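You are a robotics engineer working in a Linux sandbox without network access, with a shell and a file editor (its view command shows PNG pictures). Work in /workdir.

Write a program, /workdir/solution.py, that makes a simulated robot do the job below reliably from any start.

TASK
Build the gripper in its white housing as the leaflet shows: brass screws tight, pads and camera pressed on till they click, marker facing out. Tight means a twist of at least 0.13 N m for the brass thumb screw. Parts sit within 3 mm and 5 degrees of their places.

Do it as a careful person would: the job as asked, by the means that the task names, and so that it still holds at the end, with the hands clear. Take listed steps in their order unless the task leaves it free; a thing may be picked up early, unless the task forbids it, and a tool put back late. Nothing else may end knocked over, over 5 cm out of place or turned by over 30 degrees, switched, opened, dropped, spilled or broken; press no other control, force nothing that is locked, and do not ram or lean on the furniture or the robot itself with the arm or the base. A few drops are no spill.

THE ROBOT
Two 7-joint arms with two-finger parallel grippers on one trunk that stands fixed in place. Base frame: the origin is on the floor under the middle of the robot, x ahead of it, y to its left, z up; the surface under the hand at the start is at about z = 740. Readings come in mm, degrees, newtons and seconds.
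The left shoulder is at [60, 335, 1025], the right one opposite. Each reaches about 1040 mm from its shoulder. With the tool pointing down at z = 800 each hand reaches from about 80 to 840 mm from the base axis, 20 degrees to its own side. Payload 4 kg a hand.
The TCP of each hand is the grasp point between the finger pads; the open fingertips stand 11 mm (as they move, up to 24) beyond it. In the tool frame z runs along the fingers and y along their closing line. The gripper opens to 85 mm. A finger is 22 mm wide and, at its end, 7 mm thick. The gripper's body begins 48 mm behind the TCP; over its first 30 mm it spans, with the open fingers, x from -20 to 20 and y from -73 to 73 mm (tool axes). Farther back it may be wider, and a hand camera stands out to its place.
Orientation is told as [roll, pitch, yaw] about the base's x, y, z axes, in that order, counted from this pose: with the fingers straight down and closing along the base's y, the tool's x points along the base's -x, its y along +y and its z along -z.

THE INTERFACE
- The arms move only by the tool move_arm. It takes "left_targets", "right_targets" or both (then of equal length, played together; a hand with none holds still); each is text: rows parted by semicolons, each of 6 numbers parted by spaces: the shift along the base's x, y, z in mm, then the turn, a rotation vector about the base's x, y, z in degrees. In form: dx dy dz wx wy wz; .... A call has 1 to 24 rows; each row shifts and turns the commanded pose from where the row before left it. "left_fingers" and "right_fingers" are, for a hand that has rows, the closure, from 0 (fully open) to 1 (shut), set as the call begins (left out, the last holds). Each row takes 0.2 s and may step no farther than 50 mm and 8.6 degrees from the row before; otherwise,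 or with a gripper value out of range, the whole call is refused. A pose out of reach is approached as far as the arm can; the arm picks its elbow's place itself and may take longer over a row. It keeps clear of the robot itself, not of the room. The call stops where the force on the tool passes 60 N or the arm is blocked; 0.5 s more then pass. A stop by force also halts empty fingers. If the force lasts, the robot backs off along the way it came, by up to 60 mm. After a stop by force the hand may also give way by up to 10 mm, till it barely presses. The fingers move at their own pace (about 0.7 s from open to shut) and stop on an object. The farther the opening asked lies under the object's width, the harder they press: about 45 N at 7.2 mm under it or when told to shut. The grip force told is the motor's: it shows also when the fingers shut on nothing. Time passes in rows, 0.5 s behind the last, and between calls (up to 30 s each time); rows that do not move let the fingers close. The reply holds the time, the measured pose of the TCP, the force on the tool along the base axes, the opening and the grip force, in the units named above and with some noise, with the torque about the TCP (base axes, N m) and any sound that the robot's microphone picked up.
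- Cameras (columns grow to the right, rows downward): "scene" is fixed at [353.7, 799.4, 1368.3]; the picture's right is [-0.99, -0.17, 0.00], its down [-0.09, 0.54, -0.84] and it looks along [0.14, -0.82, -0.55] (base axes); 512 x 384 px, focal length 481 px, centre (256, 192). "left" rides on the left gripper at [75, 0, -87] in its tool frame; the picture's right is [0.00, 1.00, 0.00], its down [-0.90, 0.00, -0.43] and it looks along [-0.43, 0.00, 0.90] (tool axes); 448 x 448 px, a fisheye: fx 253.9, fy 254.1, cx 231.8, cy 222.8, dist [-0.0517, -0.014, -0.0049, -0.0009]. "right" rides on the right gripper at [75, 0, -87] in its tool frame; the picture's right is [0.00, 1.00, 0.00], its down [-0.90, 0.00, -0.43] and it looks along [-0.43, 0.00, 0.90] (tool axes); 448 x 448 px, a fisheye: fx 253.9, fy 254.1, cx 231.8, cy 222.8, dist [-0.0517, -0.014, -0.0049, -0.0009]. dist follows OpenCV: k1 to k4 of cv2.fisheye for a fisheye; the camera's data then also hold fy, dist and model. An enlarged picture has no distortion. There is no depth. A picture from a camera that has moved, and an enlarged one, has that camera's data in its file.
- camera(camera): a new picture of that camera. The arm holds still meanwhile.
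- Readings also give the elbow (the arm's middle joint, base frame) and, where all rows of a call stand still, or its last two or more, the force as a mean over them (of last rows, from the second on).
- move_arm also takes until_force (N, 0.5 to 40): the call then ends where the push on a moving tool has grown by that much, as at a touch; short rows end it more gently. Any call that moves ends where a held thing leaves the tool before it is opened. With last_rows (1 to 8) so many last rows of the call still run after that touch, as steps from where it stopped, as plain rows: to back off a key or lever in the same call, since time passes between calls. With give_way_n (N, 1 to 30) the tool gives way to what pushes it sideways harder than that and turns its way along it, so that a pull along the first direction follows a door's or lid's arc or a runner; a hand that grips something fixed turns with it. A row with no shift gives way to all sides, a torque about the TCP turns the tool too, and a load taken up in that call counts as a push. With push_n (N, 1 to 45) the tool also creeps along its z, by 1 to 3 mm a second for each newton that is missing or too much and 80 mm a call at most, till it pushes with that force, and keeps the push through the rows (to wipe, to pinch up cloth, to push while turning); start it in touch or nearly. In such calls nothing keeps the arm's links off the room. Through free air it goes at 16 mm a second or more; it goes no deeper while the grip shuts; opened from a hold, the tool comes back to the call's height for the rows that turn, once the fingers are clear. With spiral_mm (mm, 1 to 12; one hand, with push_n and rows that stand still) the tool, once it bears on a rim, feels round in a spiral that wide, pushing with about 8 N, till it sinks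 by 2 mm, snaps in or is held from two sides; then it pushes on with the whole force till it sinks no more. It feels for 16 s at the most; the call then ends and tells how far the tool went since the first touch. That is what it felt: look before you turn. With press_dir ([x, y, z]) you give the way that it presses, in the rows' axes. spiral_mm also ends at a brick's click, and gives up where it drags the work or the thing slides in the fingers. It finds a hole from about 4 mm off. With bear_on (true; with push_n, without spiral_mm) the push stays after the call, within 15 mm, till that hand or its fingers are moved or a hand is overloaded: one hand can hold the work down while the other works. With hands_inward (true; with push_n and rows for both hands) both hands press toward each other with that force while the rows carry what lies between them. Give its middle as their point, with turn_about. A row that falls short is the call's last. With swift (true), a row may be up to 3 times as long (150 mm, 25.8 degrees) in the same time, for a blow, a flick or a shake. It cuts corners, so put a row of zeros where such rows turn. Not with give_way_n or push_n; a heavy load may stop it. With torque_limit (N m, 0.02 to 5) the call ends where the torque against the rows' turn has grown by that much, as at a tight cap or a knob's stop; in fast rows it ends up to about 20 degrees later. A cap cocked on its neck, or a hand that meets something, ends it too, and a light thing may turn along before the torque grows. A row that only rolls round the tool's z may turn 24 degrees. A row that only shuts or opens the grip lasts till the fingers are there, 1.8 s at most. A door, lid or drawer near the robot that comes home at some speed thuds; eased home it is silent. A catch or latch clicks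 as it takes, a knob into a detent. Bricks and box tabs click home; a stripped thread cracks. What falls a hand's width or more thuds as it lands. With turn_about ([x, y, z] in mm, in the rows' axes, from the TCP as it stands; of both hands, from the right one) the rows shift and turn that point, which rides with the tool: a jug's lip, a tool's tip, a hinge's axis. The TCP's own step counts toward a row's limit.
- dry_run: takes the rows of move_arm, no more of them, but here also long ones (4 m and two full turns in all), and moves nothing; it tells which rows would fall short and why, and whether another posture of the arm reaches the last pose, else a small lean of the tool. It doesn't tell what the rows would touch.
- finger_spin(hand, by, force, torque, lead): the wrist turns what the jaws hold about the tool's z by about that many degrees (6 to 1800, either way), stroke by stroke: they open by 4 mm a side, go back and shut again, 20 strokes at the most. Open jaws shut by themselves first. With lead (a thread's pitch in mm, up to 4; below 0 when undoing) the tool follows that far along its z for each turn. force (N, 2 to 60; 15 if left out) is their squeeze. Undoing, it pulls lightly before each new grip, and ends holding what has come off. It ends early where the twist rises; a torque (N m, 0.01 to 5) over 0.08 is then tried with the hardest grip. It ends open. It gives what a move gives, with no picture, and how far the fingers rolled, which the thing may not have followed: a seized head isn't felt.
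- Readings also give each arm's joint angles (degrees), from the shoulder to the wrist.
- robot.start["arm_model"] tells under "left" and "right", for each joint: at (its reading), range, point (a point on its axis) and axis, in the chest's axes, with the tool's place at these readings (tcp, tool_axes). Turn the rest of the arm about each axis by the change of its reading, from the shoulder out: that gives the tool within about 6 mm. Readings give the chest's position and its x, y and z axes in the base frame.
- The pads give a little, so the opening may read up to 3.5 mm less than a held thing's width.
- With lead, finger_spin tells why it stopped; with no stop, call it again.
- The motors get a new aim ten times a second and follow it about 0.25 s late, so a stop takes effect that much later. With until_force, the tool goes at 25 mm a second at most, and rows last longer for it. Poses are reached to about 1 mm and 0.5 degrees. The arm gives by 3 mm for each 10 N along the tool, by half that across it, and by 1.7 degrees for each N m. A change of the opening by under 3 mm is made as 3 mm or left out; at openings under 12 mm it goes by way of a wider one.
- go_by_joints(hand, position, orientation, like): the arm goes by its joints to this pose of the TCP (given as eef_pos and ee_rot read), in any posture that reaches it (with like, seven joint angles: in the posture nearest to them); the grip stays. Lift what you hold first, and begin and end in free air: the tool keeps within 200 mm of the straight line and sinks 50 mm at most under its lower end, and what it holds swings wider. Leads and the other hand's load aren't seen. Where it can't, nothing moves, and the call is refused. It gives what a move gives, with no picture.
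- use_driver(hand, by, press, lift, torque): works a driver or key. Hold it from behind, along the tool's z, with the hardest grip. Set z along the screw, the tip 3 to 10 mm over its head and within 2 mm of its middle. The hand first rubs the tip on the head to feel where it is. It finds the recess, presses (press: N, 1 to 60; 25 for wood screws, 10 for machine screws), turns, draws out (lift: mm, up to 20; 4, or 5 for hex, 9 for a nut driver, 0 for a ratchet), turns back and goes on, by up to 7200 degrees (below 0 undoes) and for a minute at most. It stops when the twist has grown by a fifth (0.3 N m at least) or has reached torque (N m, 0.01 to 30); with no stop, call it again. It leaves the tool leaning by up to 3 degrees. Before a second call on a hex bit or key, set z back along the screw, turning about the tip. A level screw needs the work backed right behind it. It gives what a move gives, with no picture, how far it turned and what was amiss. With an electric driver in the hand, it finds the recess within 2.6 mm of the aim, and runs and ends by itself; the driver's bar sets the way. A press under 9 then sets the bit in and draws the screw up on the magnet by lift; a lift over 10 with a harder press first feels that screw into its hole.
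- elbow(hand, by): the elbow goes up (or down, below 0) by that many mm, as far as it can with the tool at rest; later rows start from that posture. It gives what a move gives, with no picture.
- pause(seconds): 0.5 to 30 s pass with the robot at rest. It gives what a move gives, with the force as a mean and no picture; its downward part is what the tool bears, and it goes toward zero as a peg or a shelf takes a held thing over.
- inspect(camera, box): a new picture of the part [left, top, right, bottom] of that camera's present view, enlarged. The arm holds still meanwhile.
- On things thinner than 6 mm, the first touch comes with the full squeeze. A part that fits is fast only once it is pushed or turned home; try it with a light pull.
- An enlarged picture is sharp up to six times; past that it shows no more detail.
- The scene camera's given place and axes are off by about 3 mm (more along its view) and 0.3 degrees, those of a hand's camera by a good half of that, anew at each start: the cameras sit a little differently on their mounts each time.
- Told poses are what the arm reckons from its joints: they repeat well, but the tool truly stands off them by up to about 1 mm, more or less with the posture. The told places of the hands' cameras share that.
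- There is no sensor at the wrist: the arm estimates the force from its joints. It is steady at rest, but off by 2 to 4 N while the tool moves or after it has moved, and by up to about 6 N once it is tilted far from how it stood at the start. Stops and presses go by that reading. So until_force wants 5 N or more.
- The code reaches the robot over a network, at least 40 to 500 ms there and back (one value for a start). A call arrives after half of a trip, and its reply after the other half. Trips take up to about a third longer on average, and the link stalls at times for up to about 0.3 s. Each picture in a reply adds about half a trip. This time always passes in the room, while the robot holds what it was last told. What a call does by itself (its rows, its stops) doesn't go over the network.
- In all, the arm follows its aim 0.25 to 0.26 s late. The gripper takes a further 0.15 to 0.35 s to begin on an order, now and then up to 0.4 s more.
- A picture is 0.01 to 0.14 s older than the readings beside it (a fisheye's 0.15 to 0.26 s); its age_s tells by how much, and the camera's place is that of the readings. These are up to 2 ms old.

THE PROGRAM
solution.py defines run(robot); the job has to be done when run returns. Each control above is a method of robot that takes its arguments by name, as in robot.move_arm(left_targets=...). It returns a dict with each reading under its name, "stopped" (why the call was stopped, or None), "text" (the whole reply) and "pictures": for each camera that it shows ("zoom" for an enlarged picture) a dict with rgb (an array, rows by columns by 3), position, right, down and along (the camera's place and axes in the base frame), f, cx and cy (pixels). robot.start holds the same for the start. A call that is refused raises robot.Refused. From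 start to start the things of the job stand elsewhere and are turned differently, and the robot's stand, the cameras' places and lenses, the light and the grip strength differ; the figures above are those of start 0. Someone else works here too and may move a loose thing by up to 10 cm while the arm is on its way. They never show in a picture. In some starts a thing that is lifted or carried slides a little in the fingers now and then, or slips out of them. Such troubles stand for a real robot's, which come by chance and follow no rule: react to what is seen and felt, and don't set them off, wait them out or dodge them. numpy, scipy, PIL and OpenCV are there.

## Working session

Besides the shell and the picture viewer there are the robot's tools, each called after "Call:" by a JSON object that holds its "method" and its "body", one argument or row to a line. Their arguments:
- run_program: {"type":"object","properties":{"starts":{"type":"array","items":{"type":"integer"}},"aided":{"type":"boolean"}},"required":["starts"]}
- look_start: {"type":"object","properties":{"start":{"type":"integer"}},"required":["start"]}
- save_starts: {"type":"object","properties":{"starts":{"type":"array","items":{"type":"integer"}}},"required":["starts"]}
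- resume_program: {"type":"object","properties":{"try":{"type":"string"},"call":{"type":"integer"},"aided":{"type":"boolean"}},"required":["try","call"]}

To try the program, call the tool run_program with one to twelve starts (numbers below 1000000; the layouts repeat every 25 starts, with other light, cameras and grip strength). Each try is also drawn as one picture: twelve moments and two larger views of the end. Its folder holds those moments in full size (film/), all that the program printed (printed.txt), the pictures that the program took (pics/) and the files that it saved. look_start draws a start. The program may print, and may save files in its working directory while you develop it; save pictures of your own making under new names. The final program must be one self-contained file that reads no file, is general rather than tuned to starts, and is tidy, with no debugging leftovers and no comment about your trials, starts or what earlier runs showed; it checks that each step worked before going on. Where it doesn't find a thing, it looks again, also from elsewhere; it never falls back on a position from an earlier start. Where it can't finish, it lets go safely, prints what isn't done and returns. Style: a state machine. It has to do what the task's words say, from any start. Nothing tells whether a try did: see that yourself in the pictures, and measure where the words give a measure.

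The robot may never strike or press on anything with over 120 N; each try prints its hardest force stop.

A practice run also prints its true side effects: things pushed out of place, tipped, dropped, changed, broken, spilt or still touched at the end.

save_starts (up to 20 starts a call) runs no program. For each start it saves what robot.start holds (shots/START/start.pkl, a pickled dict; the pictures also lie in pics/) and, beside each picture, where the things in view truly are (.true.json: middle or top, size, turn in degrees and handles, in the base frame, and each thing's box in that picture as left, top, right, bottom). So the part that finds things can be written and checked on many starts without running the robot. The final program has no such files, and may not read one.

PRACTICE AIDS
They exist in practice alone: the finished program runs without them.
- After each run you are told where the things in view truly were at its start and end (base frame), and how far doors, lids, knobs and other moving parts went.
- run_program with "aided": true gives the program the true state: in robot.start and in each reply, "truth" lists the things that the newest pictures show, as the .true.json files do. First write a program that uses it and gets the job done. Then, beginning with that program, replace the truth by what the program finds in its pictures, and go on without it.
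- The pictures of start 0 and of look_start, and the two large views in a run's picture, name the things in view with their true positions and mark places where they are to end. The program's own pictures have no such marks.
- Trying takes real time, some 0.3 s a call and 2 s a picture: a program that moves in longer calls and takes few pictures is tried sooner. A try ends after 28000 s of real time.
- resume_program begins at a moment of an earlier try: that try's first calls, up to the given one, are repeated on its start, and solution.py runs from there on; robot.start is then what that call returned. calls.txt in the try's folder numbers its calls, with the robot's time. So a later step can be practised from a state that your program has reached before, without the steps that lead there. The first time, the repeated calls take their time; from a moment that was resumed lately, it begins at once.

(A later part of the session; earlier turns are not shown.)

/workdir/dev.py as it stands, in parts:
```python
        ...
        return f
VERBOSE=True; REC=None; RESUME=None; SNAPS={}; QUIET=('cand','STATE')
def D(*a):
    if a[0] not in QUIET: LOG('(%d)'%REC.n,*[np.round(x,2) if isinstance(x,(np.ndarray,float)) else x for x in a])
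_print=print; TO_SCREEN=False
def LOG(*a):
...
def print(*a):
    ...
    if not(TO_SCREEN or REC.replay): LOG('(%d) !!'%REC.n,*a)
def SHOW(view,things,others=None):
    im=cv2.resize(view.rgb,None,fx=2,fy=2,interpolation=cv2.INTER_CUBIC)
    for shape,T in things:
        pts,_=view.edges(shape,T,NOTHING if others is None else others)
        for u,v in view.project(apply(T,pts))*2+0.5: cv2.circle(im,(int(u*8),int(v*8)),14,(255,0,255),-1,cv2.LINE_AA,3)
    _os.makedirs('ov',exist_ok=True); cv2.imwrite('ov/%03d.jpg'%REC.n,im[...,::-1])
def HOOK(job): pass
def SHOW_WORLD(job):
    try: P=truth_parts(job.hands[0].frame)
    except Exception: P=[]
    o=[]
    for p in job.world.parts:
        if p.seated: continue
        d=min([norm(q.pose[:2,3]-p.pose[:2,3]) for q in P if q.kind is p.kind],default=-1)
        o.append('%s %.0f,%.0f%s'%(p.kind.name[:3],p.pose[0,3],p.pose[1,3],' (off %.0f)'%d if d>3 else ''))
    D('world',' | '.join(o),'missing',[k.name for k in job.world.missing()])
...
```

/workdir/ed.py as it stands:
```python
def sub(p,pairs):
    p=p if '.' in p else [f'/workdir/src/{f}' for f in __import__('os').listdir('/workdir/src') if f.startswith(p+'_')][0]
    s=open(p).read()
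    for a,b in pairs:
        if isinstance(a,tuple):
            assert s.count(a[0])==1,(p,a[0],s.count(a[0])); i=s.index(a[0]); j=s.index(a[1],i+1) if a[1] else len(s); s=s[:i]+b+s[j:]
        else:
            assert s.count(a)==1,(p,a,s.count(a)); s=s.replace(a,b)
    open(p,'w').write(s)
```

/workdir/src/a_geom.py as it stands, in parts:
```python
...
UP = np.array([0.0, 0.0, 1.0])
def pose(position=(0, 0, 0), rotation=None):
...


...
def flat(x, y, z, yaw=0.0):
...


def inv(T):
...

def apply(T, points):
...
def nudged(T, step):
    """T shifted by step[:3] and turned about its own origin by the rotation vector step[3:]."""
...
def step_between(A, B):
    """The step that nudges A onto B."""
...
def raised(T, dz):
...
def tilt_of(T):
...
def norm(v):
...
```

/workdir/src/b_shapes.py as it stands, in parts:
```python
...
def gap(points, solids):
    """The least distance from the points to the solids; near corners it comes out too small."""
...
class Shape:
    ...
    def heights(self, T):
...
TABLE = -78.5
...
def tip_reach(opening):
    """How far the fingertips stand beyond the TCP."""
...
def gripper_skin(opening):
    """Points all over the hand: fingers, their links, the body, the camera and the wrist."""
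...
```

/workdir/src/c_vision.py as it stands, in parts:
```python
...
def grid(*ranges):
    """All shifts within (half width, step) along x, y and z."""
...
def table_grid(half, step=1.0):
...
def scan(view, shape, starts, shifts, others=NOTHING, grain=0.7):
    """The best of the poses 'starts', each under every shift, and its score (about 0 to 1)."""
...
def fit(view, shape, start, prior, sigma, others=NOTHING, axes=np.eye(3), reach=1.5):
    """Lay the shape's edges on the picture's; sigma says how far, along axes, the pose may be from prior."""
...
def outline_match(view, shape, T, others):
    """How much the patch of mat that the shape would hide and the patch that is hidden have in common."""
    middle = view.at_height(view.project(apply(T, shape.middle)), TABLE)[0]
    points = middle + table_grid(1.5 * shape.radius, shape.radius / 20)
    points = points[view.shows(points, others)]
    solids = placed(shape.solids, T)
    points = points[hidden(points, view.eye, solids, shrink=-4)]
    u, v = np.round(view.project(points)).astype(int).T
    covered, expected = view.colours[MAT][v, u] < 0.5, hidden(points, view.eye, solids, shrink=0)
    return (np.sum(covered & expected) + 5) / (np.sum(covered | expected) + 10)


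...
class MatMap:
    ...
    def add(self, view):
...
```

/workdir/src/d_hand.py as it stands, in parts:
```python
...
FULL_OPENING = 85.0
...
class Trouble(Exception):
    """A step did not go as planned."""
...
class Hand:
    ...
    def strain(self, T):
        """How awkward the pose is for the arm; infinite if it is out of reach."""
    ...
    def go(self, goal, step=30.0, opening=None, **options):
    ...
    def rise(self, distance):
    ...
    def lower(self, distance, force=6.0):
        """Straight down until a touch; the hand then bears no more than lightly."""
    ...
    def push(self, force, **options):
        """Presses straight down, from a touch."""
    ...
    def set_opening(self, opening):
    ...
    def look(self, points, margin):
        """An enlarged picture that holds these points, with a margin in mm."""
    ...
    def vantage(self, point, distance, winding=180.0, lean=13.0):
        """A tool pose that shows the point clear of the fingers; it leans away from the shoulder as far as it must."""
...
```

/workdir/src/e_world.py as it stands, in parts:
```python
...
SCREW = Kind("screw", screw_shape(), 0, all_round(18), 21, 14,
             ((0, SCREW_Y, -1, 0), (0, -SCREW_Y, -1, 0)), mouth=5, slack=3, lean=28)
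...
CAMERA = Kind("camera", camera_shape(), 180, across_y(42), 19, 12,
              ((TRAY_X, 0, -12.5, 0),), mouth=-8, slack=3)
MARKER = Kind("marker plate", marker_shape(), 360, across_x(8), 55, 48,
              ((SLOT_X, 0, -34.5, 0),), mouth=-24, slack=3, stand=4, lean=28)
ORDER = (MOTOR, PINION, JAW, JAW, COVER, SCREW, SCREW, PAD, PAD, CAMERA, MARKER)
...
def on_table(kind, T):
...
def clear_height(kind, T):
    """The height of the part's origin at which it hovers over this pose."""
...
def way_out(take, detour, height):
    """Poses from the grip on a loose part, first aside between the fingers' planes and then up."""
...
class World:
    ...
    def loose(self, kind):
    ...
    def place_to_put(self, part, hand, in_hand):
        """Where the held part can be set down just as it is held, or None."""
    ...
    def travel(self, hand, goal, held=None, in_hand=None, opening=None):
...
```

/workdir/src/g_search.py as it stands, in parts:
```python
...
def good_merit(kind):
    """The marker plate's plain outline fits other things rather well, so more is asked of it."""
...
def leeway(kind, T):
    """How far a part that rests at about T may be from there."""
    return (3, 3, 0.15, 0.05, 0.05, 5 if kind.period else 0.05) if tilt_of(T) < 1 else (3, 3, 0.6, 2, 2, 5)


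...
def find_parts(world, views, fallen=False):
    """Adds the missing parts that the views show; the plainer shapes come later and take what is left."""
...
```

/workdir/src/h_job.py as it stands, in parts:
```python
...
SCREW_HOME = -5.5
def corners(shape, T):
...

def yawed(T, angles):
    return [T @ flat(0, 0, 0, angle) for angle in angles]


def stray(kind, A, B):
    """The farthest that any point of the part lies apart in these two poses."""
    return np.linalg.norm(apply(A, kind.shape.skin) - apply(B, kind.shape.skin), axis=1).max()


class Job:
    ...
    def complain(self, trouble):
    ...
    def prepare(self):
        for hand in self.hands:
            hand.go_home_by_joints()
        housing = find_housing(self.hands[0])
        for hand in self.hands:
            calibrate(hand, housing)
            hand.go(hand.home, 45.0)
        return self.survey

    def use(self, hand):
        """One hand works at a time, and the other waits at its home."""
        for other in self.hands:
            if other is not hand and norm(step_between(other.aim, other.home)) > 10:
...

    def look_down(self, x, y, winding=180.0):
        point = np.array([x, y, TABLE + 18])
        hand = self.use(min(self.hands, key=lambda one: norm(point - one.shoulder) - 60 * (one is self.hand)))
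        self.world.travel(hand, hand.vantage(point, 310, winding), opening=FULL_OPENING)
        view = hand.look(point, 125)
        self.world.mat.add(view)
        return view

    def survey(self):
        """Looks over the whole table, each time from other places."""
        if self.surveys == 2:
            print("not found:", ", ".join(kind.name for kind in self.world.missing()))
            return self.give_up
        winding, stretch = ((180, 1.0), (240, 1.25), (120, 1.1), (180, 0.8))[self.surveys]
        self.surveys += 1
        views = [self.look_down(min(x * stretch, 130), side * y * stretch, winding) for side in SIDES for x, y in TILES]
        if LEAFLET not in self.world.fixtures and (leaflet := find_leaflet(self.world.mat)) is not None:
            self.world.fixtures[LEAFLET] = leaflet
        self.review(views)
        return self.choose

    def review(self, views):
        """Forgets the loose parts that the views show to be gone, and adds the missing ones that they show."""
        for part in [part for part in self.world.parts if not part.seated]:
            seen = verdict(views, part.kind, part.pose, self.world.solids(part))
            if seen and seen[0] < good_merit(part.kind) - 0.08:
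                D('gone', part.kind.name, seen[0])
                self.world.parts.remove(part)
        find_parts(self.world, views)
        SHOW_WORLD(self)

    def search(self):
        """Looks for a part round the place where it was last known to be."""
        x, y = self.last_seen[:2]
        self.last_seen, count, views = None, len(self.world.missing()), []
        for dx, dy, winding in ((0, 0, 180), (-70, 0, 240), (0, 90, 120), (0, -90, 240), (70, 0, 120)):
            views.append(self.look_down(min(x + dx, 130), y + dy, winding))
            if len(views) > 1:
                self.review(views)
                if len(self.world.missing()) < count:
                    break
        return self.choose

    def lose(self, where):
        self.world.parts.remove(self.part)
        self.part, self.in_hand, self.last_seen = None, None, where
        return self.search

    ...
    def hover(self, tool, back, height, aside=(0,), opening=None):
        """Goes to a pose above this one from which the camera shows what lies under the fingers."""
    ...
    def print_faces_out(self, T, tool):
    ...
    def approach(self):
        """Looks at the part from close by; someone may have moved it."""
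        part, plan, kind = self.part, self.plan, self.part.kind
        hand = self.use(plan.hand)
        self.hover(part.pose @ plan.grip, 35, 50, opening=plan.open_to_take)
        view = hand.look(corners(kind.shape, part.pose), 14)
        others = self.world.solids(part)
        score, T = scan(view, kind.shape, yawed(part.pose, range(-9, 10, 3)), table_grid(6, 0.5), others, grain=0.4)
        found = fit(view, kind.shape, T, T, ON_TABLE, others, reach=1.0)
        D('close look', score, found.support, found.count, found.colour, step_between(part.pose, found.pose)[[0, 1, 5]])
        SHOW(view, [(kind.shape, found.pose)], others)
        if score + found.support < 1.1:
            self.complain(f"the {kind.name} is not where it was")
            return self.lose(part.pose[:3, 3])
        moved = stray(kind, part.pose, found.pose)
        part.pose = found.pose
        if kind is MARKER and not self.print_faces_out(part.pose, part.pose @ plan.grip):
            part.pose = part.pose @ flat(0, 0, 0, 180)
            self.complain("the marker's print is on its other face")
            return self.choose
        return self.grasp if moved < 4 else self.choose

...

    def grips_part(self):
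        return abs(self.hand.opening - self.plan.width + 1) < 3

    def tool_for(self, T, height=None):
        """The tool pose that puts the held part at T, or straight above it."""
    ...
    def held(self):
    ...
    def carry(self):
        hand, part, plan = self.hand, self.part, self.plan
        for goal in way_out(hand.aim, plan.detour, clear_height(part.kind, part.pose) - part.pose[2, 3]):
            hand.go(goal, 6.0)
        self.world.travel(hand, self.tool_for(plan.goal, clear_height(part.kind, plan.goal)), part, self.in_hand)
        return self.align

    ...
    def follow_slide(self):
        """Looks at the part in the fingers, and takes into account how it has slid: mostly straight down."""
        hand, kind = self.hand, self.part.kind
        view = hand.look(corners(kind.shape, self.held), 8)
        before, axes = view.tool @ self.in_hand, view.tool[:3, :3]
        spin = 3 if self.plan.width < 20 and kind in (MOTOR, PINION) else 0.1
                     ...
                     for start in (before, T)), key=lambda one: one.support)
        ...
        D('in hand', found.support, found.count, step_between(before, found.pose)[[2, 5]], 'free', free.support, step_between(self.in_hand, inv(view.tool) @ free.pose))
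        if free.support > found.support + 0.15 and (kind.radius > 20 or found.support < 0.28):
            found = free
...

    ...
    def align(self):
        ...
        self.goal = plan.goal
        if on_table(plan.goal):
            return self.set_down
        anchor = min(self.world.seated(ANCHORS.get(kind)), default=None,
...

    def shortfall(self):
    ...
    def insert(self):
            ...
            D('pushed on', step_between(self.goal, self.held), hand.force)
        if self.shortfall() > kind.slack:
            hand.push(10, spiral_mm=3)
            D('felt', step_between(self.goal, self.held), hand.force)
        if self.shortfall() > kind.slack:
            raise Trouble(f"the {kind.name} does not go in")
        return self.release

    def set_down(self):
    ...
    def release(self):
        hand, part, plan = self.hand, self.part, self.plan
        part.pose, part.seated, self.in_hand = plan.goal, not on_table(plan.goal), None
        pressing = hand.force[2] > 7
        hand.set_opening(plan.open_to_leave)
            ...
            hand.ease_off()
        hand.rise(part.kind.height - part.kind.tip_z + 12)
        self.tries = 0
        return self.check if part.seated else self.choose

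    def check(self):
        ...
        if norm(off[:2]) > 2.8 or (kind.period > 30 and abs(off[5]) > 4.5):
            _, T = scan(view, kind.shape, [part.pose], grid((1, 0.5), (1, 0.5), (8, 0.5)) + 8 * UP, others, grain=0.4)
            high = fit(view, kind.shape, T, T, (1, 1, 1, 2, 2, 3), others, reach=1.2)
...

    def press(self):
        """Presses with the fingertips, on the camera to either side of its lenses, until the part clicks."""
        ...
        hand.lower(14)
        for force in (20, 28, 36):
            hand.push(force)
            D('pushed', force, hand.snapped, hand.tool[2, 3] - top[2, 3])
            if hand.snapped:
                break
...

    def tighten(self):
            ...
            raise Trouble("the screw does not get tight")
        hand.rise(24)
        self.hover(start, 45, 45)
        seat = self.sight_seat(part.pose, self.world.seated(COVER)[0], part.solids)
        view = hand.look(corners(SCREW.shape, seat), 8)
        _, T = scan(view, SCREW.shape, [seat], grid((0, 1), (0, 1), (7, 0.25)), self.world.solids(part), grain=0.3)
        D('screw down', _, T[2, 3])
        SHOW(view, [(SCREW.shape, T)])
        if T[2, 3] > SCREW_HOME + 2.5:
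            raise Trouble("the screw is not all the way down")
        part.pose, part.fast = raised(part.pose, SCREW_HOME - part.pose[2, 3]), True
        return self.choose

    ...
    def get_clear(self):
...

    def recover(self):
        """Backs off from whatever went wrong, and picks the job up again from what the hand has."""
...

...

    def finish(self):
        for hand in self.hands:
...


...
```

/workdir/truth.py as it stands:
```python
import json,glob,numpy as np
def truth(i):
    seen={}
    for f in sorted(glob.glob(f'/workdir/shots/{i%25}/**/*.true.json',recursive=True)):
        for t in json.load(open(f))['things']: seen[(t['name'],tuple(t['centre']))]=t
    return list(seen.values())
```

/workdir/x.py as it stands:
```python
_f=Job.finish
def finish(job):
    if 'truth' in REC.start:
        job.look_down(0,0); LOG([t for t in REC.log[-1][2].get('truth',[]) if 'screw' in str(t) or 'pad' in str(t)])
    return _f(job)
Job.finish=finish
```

View /workdir/my/m.png

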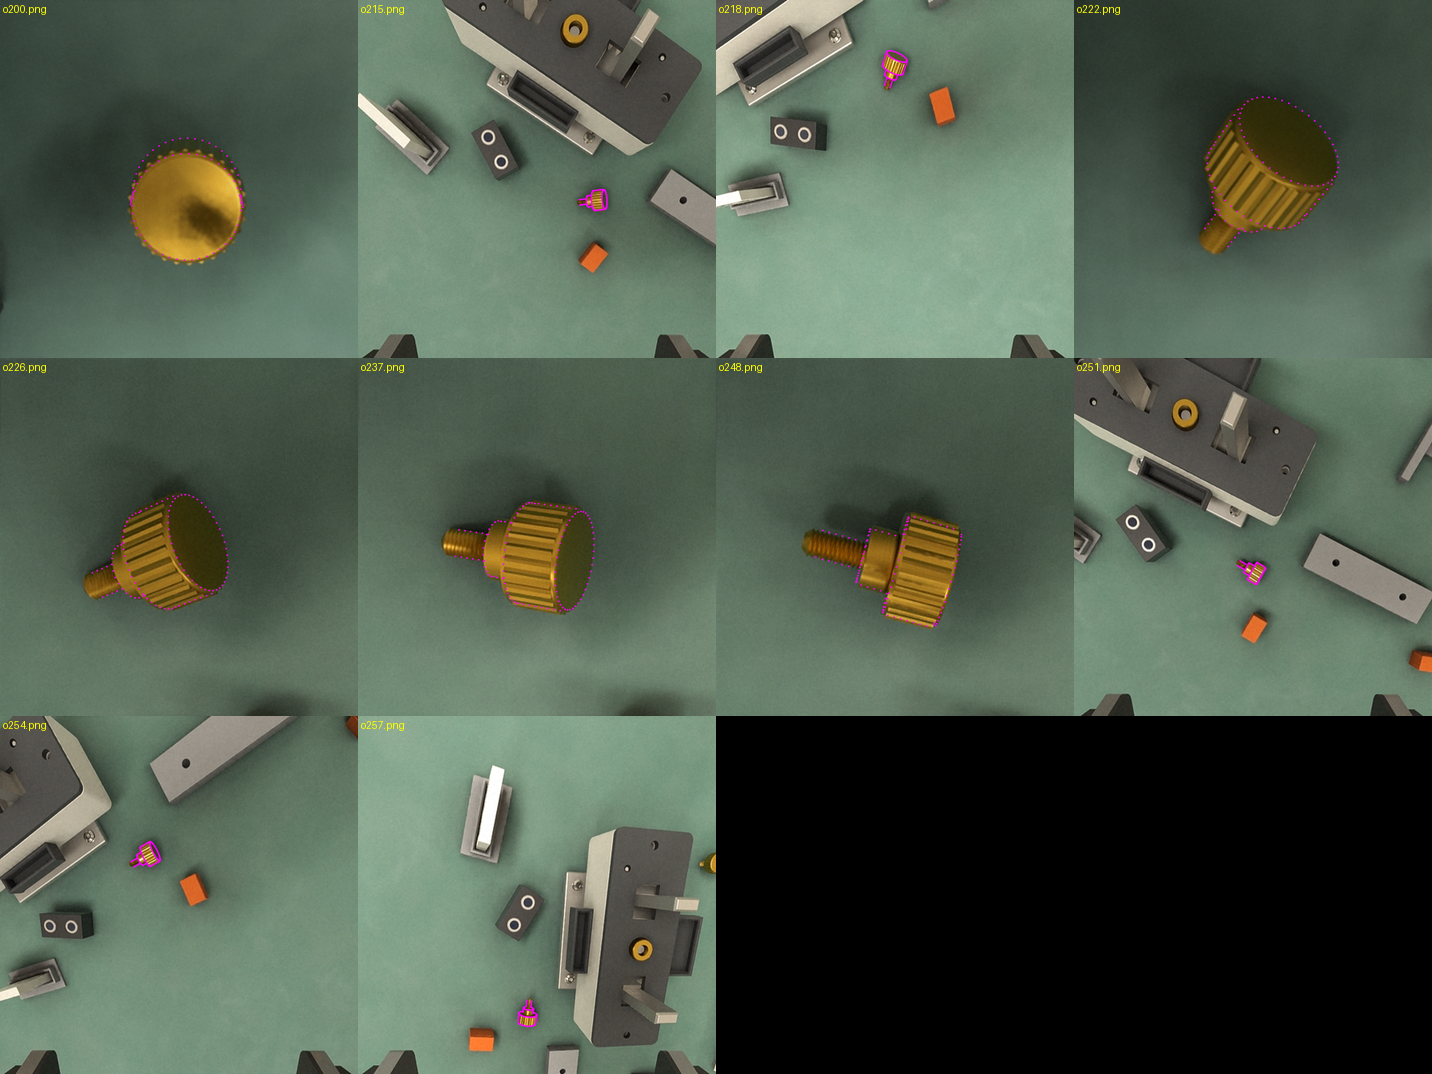

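```bash
cd /workdir && python3 - <<'E'
from ed import sub
sub('g',[
("""    return (3, 3, 0.15, 0.05, 0.05, 5 if kind.period else 0.05) if tilt_of(T) < 1 else (3, 3, 0.6, 2, 2, 5)
""","""    if tilt_of(T) > 1 and kind is not SCREW:
        return 3, 3, 0.6, 2, 2, 5
    return 3, 3, 0.15, 0.05, 0.05, 5 if kind.period or tilt_of(T) > 1 else 0.05
"""),
])
sub('c',[("shrink=-4)]","shrink=-7)]")])
sub('h',[
(("def yawed(T, angles):","def stray("),'''def sight(view, part, others):
    """The part's pose near where it is thought to be, and how well the view bears it out (about 0 to 2)."""
    kind = part.kind
    yaws = range(-8, 9, 2) if leeway(kind, part.pose)[5] > 1 else [0]
    starts = [nudged(part.pose, (0, 0, 0, 0, 0, yaw)) for yaw in yaws]
    score, T = scan(view, kind.shape, starts, table_grid(7, 0.5), others, grain=0.4)
    found = fit(view, kind.shape, T, T, leeway(kind, T), others, reach=1.0)
    D('sight', score, found.support, found.count, step_between(part.pose, found.pose))
    SHOW(view, [(kind.shape, found.pose)], others)
    return found, score + found.support


def headroom(part, tool, opening):
    """How far the tool has to rise for its fingertips to stand above the part."""
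    return part.kind.shape.heights(part.pose).max() - apply(tool, gripper_skin(round(opening)))[:, 2].min()


'''),
(("    def look_down(self","    def survey("),'''    def look_at(self, point, distance, margin, winding=180, lean=13):
        """A view from the nearer hand, from that distance or as much farther as there is room."""
        hand = self.use(min(self.hands, key=lambda one: norm(point - one.shoulder) - 60 * (one is self.hand)))
        skin, solids = gripper_skin(FULL_OPENING), self.world.solids()
        for distance in range(distance, distance + 200, 20):
            goal = hand.vantage(point, distance, winding, lean)
            if np.isfinite(hand.strain(goal)) and gap(apply(goal, skin), solids) > 20:
                break
        else:
            goal = hand.vantage(point, 330)
        self.world.travel(hand, goal, opening=FULL_OPENING)
        return hand.look(point, margin)

    def look_down(self, x, y, winding):
        view = self.look_at(np.array([min(x, 130), y, TABLE + 18]), 310, 125, winding)
        self.world.mat.add(view)
        return view

'''),
("if self.surveys == 2:","if self.surveys == 4:"),
("self.look_down(min(x * stretch, 130), side","self.look_down(x * stretch, side"),
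("""        self.review(views)
        return self.choose

    def review(self, views):""","""        self.review(views, fallen=self.surveys > 1)
        return self.choose

    def review(self, views, fallen):"""),
("""            if seen and seen[0] < good_merit(part.kind) - 0.08:""","""            if seen and seen[0] < good_merit(part.kind) - 0.08 and seen[2] < 0.6:"""),
("        find_parts(self.world, views)\n","        find_parts(self.world, views, fallen)\n"),
("self.look_down(min(x + dx, 130), y + dy, winding)","self.look_down(x + dx, y + dy, winding)"),
("                self.review(views)\n","                self.review(views, fallen=True)\n"),
("""    def lose(self, where):
""",'''    def examine(self):
        """Looks at a part from close by and from all sides, to tell how it lies."""
        part, world = self.part, self.world
        views = [self.look_at(part.middle, 190, part.kind.shape.radius + 22, winding, lean)
                 for winding, lean in ((300, 20), (180, 45), (60, 20), (180, -10))]
        state = self.lose(part.middle)
        known = list(world.parts)
        find_parts(world, views, fallen=True)
        SHOW_WORLD(self, views)
        for found in world.parts[len(known):]:
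            found.examined, found.failed, state = True, part.failed, self.choose
        return state

    def lose(self, where):
'''),
("""            return self.survey
        for planner""","""            return self.survey
        for self.part in world.loose(kind):
            if tilt_of(self.part.pose) > 1 and not self.part.examined:
                return self.examine
        for planner"""),
(("""        view = hand.look(corners(kind.shape, part.pose), 14)
        others = self.world.solids(part)
        score, T = scan(view, kind.shape, yawed(part.pose, range(-9, 10, 3)), table_grid(6, 0.5), others, grain=0.4)
        found = fit(view, kind.shape, T, T, ON_TABLE, others, reach=1.0)
        D('close look'""","    def grips_part"),
'''        found, worth = sight(hand.look(corners(kind.shape, part.pose), 14), part, self.world.solids(part))
        if worth < 0.8:
            self.complain(f"the {kind.name} is not where it was")
            return self.lose(part.middle)
        if worth < 1.35 and not part.examined:
            self.complain(f"the {kind.name} does not look as it should")
            return self.examine
        moved = stray(kind, part.pose, found.pose)
        part.pose = found.pose
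        if kind is MARKER and tilt_of(part.pose) < 20 and not self.print_faces_out(part.pose, part.pose @ plan.grip):
            part.pose = part.pose @ flat(0, 0, 0, 180)
            self.complain("the marker's print is on its other face")
            return self.choose
        return self.grasp if moved < 4 else self.choose

    def grasp(self):
        hand, part, plan, kind = self.hand, self.part, self.plan, self.part.kind
        take, others = part.pose @ plan.grip, self.world.solids(part)
        opening = plan.open_to_take if on_table(kind, part.pose) else plan.open_to_leave
        *aside, above = way_out(take, plan.detour, headroom(part, take, opening) + 6)
        self.world.travel(hand, above, opening=opening)
        found, worth = sight(hand.look(corners(kind.shape, part.pose), 14), part, others)
        if found.count > 40 and (worth < 0.8 or worth > 1.3 and stray(kind, part.pose, found.pose) > 4):
            hand.rise(30)
            self.complain(f"the {kind.name} has been moved")
            return self.lose(part.middle)
        for goal in aside + [take]:
            hand.go(goal, 4.0, until_force=7)
        hand.set_opening(0)
        part.examined = False
        if not self.grips_part():
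            raise Trouble(f"the {kind.name} is not between the fingers")
        view = hand.look(corners(kind.shape, part.pose), 4)
        found = fit(view, kind.shape, part.pose, part.pose, (1, 1, 0.15, 0.3, 0.3, 2), others, reach=1.2)
        self.in_hand, self.tries = inv(view.tool) @ found.pose, 0
        D('gripped', hand.opening, hand.squeeze, found.support, found.count, step_between(part.pose, found.pose))
        SHOW(view, [(kind.shape, found.pose)], others)
        return self.carry

'''),
("clear_height(part.kind, part.pose) - part.pose[2, 3]):","max(clear_height(part.kind, part.pose) - part.pose[2, 3], 10)):"),
("(kind.radius > 20 or found","(kind.shape.radius > 25 or found"),
("        if on_table(plan.goal):\n","        if on_table(kind, plan.goal):\n"),
("""        if self.shortfall() > kind.slack:
            hand.push(10, spiral_mm=3)
            D('felt', step_between(self.goal, self.held), hand.force)
        if self.shortfall() > kind.slack:
            raise Trouble(f"the {kind.name} does not go in")
        return self.release
""","""        while (before := self.shortfall()) > kind.slack:
            hand.push(10, spiral_mm=3)
            D('felt', step_between(self.goal, self.held), hand.force)
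            if self.shortfall() > max(before - 1.5, kind.slack):
                raise Trouble(f"the {kind.name} does not go in")
        return self.release
"""),
("""plan.goal, not on_table(plan.goal), None
""","""plan.goal, not on_table(part.kind, plan.goal), None
"""),
("""        hand.rise(part.kind.height - part.kind.tip_z + 12)
        self.tries = 0
        return self.check if part.seated else self.choose
""","""        hand.rise(headroom(part, hand.aim, hand.opening) + 12)
        if not part.seated:
            return self.choose
        if 180 - tilt_of(plan.grip) > part.kind.lean + 1:
            self.plan = self.world.plan(part, self.hands, [part.pose]) or plan
        return self.check
"""),
(("""        others = self.world.solids(part)
        score, T = scan(view, kind.shape, yawed(part.pose, range(-8, 9, 2))""","""            _, T = scan(view, kind.shape, [part.pose], grid((1, 0.5)"""),
'''        others = self.world.solids(part)
        found, worth = sight(view, part, others)
        off = step_between(part.pose, found.pose)
        if worth < 1.05:
            self.complain(f"the {kind.name} is not seen in its place")
            return self.lose(part.middle)
        if norm(off[:2]) > 2.4 or (kind.period > 30 and abs(off[5]) > 4.5):
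'''),
(("""        hand.rise(24)
        self.hover(start, 45, 45)""","        part.pose, part.fast = raised("),
'''        hand.rise(24)
        top = self.touch_top(start[:3, :3], 0)
        hand.rise(12)
        D('screw down', top - SCREW.height)
        if top > SCREW_HOME + SCREW.height + 2.5:
            raise Trouble("the screw is not all the way down")
'''),
(("    def press(self):","        for force in (20, 28, 36):"),
'''    def touch_top(self, rotation, opening):
        """Sets the fingertips down on the seated part, and tells at what height they touch it."""
        hand, part = self.hand, self.part
        tip = (-11 * np.clip(rotation[2, 0] / 0.05, -1, 1), 0, tip_reach(opening))
        top = pose(part.pose[:3, 3] + part.kind.height * UP - rotation @ tip, rotation)
        self.world.travel(hand, raised(top, 14))
        hand.set_opening(opening)
        hand.go(raised(top, 7), 5.0)
        hand.lower(16)
        return apply(hand.tool, tip)[2]

    def press(self):
        """Presses with the fingertips, on the camera to either side of its lenses, until the part clicks."""
        hand, part, kind = self.hand, self.part, self.part.kind
        top = self.touch_top((part.pose @ self.plan.grip)[:3, :3], 35 if kind is CAMERA else 0)
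        D('touched', top - part.pose[2, 3] - kind.height)
'''),
("            D('pushed', force, hand.snapped, hand.tool[2, 3] - top[2, 3])\n","            D('pushed', force, hand.snapped)\n"),
(("    def recover(self):","    def finish(self):"),
'''    def lift_held(self):
        self.hand.rise(np.clip(clear_height(self.part.kind, self.plan.goal) - self.held[2, 3], 10, 75))

    def recover(self):
        """Backs off from whatever went wrong, and picks the job up again from what the hand has."""
        hand, part, plan = self.hand, self.part, self.plan
        self.get_clear()
        self.tries += 1
        if self.in_hand is not None and self.grips_part():
            self.lift_held()
            if self.tries % 3 == 0 and (place := self.world.place_to_put(part, hand, self.in_hand)) is not None:
                part.failed.append(plan)
                plan.goal = place
            self.world.travel(hand, self.tool_for(plan.goal, clear_height(part.kind, plan.goal)), part, self.in_hand)
            return self.align
        if self.in_hand is not None:
            where = apply(self.held, part.kind.shape.middle)
            if norm(self.held[:2, 3] - plan.goal[:2, 3]) < 6:
                return self.release
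            hand.rise(30)
            return self.lose(where)
        if hand.squeeze > 2:
            hand.set_opening(hand.opening + 8)
        hand.rise(40)
        if part and plan and not part.seated:
            part.failed.append(plan)
        return self.check if part and part.seated and not part.fast else self.choose

    def give_up(self):
        """Puts down what is held, draws the hands back and tells what is left to do."""
        self.given_up = True
        done = sum(part.fast for part in self.world.parts)
        print("not done:", ", ".join(kind.name for kind in ORDER[done:]))
        hand = self.hand
        self.get_clear()
        if self.in_hand is not None and self.grips_part():
            self.lift_held()
            if (place := self.world.place_to_put(self.part, hand, self.in_hand)) is not None:
                self.world.travel(hand, raised(self.tool_for(place), 12), self.part, self.in_hand)
            hand.lower(self.part.kind.shape.heights(self.held).min() - TABLE + 3)
        hand.set_opening(min(hand.opening + 8, FULL_OPENING))
        hand.rise(50)
        return self.finish if self.surveys else None

'''),
])
sub('/workdir/dev.py',[
("def SHOW_WORLD(job):\n","""def SHOW_WORLD(job,views=()):
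    for i,v in enumerate(views): SHOW(v,[(p.kind.shape,p.pose) for p in job.world.parts if not p.seated],None,REC.n-3*(len(views)-1-i))
"""),
("def SHOW(view,things,others=None):","def SHOW(view,things,others=None,n=None):"),
("'ov/%03d.jpg'%REC.n","'ov/%03d.jpg'%(n or REC.n)"),
("o.append('%s %.0f,%.0f%s'%(p.kind.name[:3],p.pose[0,3],p.pose[1,3],' (off %.0f)'%d if d>3 else ''))","o.append('%s %.0f,%.0f%s%s'%(p.kind.name[:3],p.pose[0,3],p.pose[1,3],' (off %.0f)'%d if d>3 else '',' tilt %.0f'%tilt_of(p.pose) if tilt_of(p.pose)>1 else ''))"),
("    if a[0] not in QUIET: LOG(","    if a[0] not in QUIET or (a[0]=='cand' and CANDS and a[2]+a[3]>1.15): LOG("),
("VERBOSE=True;","VERBOSE=True; CANDS=False;"),
])
E
grep -n "job.look_down" x.py; sed -i 's/job.look_down(0,0)/job.look_down(0,0,180)/' x.py; cat t3.py
```

```text
4:        job.look_down(0,0); LOG([t for t in REC.log[-1][2].get('truth',[]) if 'screw' in str(t) or 'pad' in str(t)])
from off import *
import cv2,time
from truth import truth
g=load_prog('a_geom','b_shapes','c_vision','d_hand','e_world','f_calib','g_search','t_truth'); globals().update({k:v for k,v in g.items() if k[0]!='_'})
np.set_printoptions(precision=2,suppress=True,linewidth=170)
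for s in map(int,sys.argv[1:]):
    t0=time.time(); L=[]; g['D']=lambda *a:L.append(a)
    vs=views(g,'010_start%d'%s)[1:]
    c=[t['centre'] for t in truth(s) if t['name']=='cover screw holder'][0]; H=flat(c[0]+30,c[1]+180,818.5)
    for v in vs: v.tool=inv(H)@v.tool; v.camera=inv(H)@v.camera; v.fingers=placed(v.fingers,inv(H))
    P=truth_parts(H,s); w=World()
    for v in vs: w.mat.add(v)
    w.fixtures[LEAFLET]=find_leaflet(w.mat); t1=time.time()
    find_parts(w,vs)
    def ok(kind,xy,yaw): return any(p.kind is kind and norm(p.pose[:2,3]-xy)<6 and (kind.period in(0,30) or abs(wrap(yaw_of(p.pose)-yaw,kind.period))<8) for p in P)
    K={k.name:k for k in ORDER}
    print(s,'leaflet %.2f'%L[0][1],'found',len(w.parts),'right',sum(ok(p.kind,p.pose[:2,3],yaw_of(p.pose)) for p in w.parts),'%.0f+%.0f s'%(t1-t0,time.time()-t1),end=' ')
    o=[]
    for k in K.values():
        C=[a for a in L[1:] if a[1]==k.name]
        good=[a for a in C if ok(k,a[3],a[4])]; bad=[a for a in C if not ok(k,a[3],a[4]) and a[5]]
        gv=[max([a[2] for a in good if norm(a[3]-p.pose[:2,3])<6],default=0) for p in P if p.kind is k]
        o.append('%s %.2f/%.2f'%(k.name[:3],min(gv),bad[0][2] if bad else 0))
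    print(' '.join(o),flush=True)
    start,_=rec('010_start%d'%s); hands=[Hand(Fake(start),h) for h in('left','right')]
    for h in hands: h.adopt(H)
    out=[]; t0=time.time()
    for k in ORDER:
        part=w.loose(k)[0]; seats=w.free_seats(k); p=w.plan(part,hands,seats); r=''
        if not p:
            p=w.plan_relay(part,hands); r='RELAY%s%s'%(p.hand.side[0],p.goal[:2,3]); part.pose=p.goal; p=w.plan(part,hands,seats)
        out.append('%s %s%s%d%s(%.0f)'%(k.name[:3],r,p.hand.side[0].upper(),round(180-tilt_of(p.grip)),'d%d'%p.detour if p.detour else '',p.cost)); part.pose=p.goal; part.seated=True
    print('   ',' '.join(out),'%.0fs'%(time.time()-t0),flush=True)
```

```bash
cd /workdir; ls; wc -l src/*.py dev.py x.py; cat mk.sh; cat x.py; cat dev.py
```

```text
__pycache__
cal1.py
cal2.py
cal3.py
cal4.py
cmp.py
common.py
dev.py
ed.py
fitlib.py
geo1.py
geo2.py
geo3.py
mk.sh
mont.py
mv.py
my
off.py
pics
replay.py
runs
shots
solution.py
src
src_old1
src_old2
start0
t1.py
t2.py
t3.py
t4.py
t5.py
t_plan.py
tools.py
tr.py
truth.py
x.py
   76 src/a_geom.py
  364 src/b_shapes.py
  241 src/c_vision.py
  239 src/d_hand.py
  348 src/e_world.py
   52 src/f_calib.py
  110 src/g_search.py
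  504 src/h_job.py
   17 src/t_survey.py
   18 src/t_truth.py
   86 dev.py
    6 x.py
 2061 total
#!/bin/bash
# dev build: mk.sh [extra.py]
cd /workdir; cat src/[a-h]_*.py src/t_truth.py dev.py $1 > solution.py; python3 -m py_compile solution.py
_f=Job.finish
def finish(job):
    if 'truth' in REC.start:
        job.look_down(0,0,180); LOG([t for t in REC.log[-1][2].get('truth',[]) if 'screw' in str(t) or 'pad' in str(t)])
    return _f(job)
Job.finish=finish
# ======================= DEV HARNESS =======================
import pickle as _pk, time as _time, os as _os, io as _io
class Stop(BaseException): pass
class Recorder:
    def __init__(s,robot,base=0,replay=None):
        s._r=robot; s.Refused=getattr(robot,'Refused',Exception); s.log=[]; s.base=base; s.replay=replay
        s.start=replay[0] if replay else robot.start
    @property
    def n(s): return s.base+len(s.log)
    def __getattr__(s,name):
        def f(**k):
            if s.replay:
                i=s.n-s.replay[2]
                if i>=len(s.replay[1]): raise Stop()
                nm,kk,r=s.replay[1][i]
                if nm!=name: print(f'replay diverged at call {s.n+1}: {nm} vs {name}'); raise Stop()
            else: r=getattr(s._r,name)(**k)
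            s.log.append((name,k,r))
            if 'truth' in r: s.truth=r['truth']
            if VERBOSE and name not in('inspect','pause','go_by_joints'):
                tail=[l for l in r['text'].split('\n') if not l.startswith(('left_','right_','chest','clock','left joints','right joints'))]
                h='left' if ('left_targets' in k or k.get('hand')=='left') else 'right'
                t=' | '.join(tail).replace('the force on the tool changed by as much as was asked; the commanded pose now lies on the row\'s line, as far along as the tool got','touch')
                if (tail and not t.endswith('touch')) or name!='move_arm': LOG('   [%d]'%s.n,name[:6],{a:b for a,b in k.items() if 'targets' not in a},r.get(h+'_eef_pos'),r.get(h+'_force'),r.get(h+'_opening'),t[:330])
            return r
        return f
VERBOSE=True; CANDS=False; REC=None; RESUME=None; SNAPS={}; QUIET=('cand','STATE')
def D(*a):
    if a[0] not in QUIET or (a[0]=='cand' and CANDS and a[2]+a[3]>1.15): LOG('(%d)'%REC.n,*[np.round(x,2) if isinstance(x,(np.ndarray,float)) else x for x in a])
_print=print; TO_SCREEN=False
def LOG(*a):
    if TO_SCREEN or REC.replay: _print(*a)
    else:
        with open('log.txt','a') as f: _print(*a,file=f)
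def print(*a):
    _print('(%d)'%REC.n,*a)
    if not(TO_SCREEN or REC.replay): LOG('(%d) !!'%REC.n,*a)
def SHOW(view,things,others=None,n=None):
    im=cv2.resize(view.rgb,None,fx=2,fy=2,interpolation=cv2.INTER_CUBIC)
    for shape,T in things:
        pts,_=view.edges(shape,T,NOTHING if others is None else others)
        for u,v in view.project(apply(T,pts))*2+0.5: cv2.circle(im,(int(u*8),int(v*8)),14,(255,0,255),-1,cv2.LINE_AA,3)
    _os.makedirs('ov',exist_ok=True); cv2.imwrite('ov/%03d.jpg'%(n or REC.n),im[...,::-1])
def HOOK(job): pass
def SHOW_WORLD(job,views=()):
    for i,v in enumerate(views): SHOW(v,[(p.kind.shape,p.pose) for p in job.world.parts if not p.seated],None,REC.n-3*(len(views)-1-i))
    try: P=truth_parts(job.hands[0].frame)
    except Exception: P=[]
    o=[]
    for p in job.world.parts:
        if p.seated: continue
        d=min([norm(q.pose[:2,3]-p.pose[:2,3]) for q in P if q.kind is p.kind],default=-1)
        o.append('%s %.0f,%.0f%s%s'%(p.kind.name[:3],p.pose[0,3],p.pose[1,3],' (off %.0f)'%d if d>3 else '',' tilt %.0f'%tilt_of(p.pose) if tilt_of(p.pose)>1 else ''))
    D('world',' | '.join(o),'missing',[k.name for k in job.world.missing()])
np.set_printoptions(precision=2,suppress=True,linewidth=170)
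def _named(): return {k:v for k,v in globals().items() if isinstance(v,(Kind,Shape)) and k.isupper()}
def _dump(job):
    ids={id(v):k for k,v in _named().items()}; ids[id(REC)]='REC'
    class P(_pk.Pickler):
        def persistent_id(s,o):
            if isinstance(o,type) and globals().get(o.__name__) is o: return o.__name__
            return ids.get(id(o))
    b=_io.BytesIO(); P(b).dump(job.__dict__); return b.getvalue()
def _load(b):
    class U(_pk.Unpickler):
        def persistent_load(s,k): return globals()[k]
    return U(_io.BytesIO(b)).load()
def ON_STATE(job,state):
    SNAPS.setdefault(REC.n,[]).append((state.__name__,_dump(job)))
    D('STATE',state.__name__,job.part.kind.name if job.part else '')
def run(robot,replay=None):
    global REC
    t=_time.time(); c=_time.process_time()
    REC=Recorder(robot,RESUME[1] if RESUME else 0,replay)
    try:
        if RESUME:
            snaps=_pk.load(open(f'/workdir/runs/{RESUME[0]}/snaps.pkl','rb'))[RESUME[1]]
            name,b=[s for s in snaps if len(RESUME)<3 or s[0]==RESUME[2]][0]
            job=Job.__new__(Job); job.__dict__.update(FRESH()); job.__dict__.update(_load(b)); job.robot=REC; job.run(getattr(job,name))
        else: Job(REC).run()
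    except Stop: print('STOP')
    finally:
        if not replay:
            _pk.dump((REC.start,REC.log,REC.base),open('rec.pkl','wb')); _pk.dump(SNAPS,open('snaps.pkl','wb'))
        print('real %.0f s, cpu %.0f s'%(_time.time()-t,_time.process_time()-c))
def FRESH(): return {'given_up':False}
```

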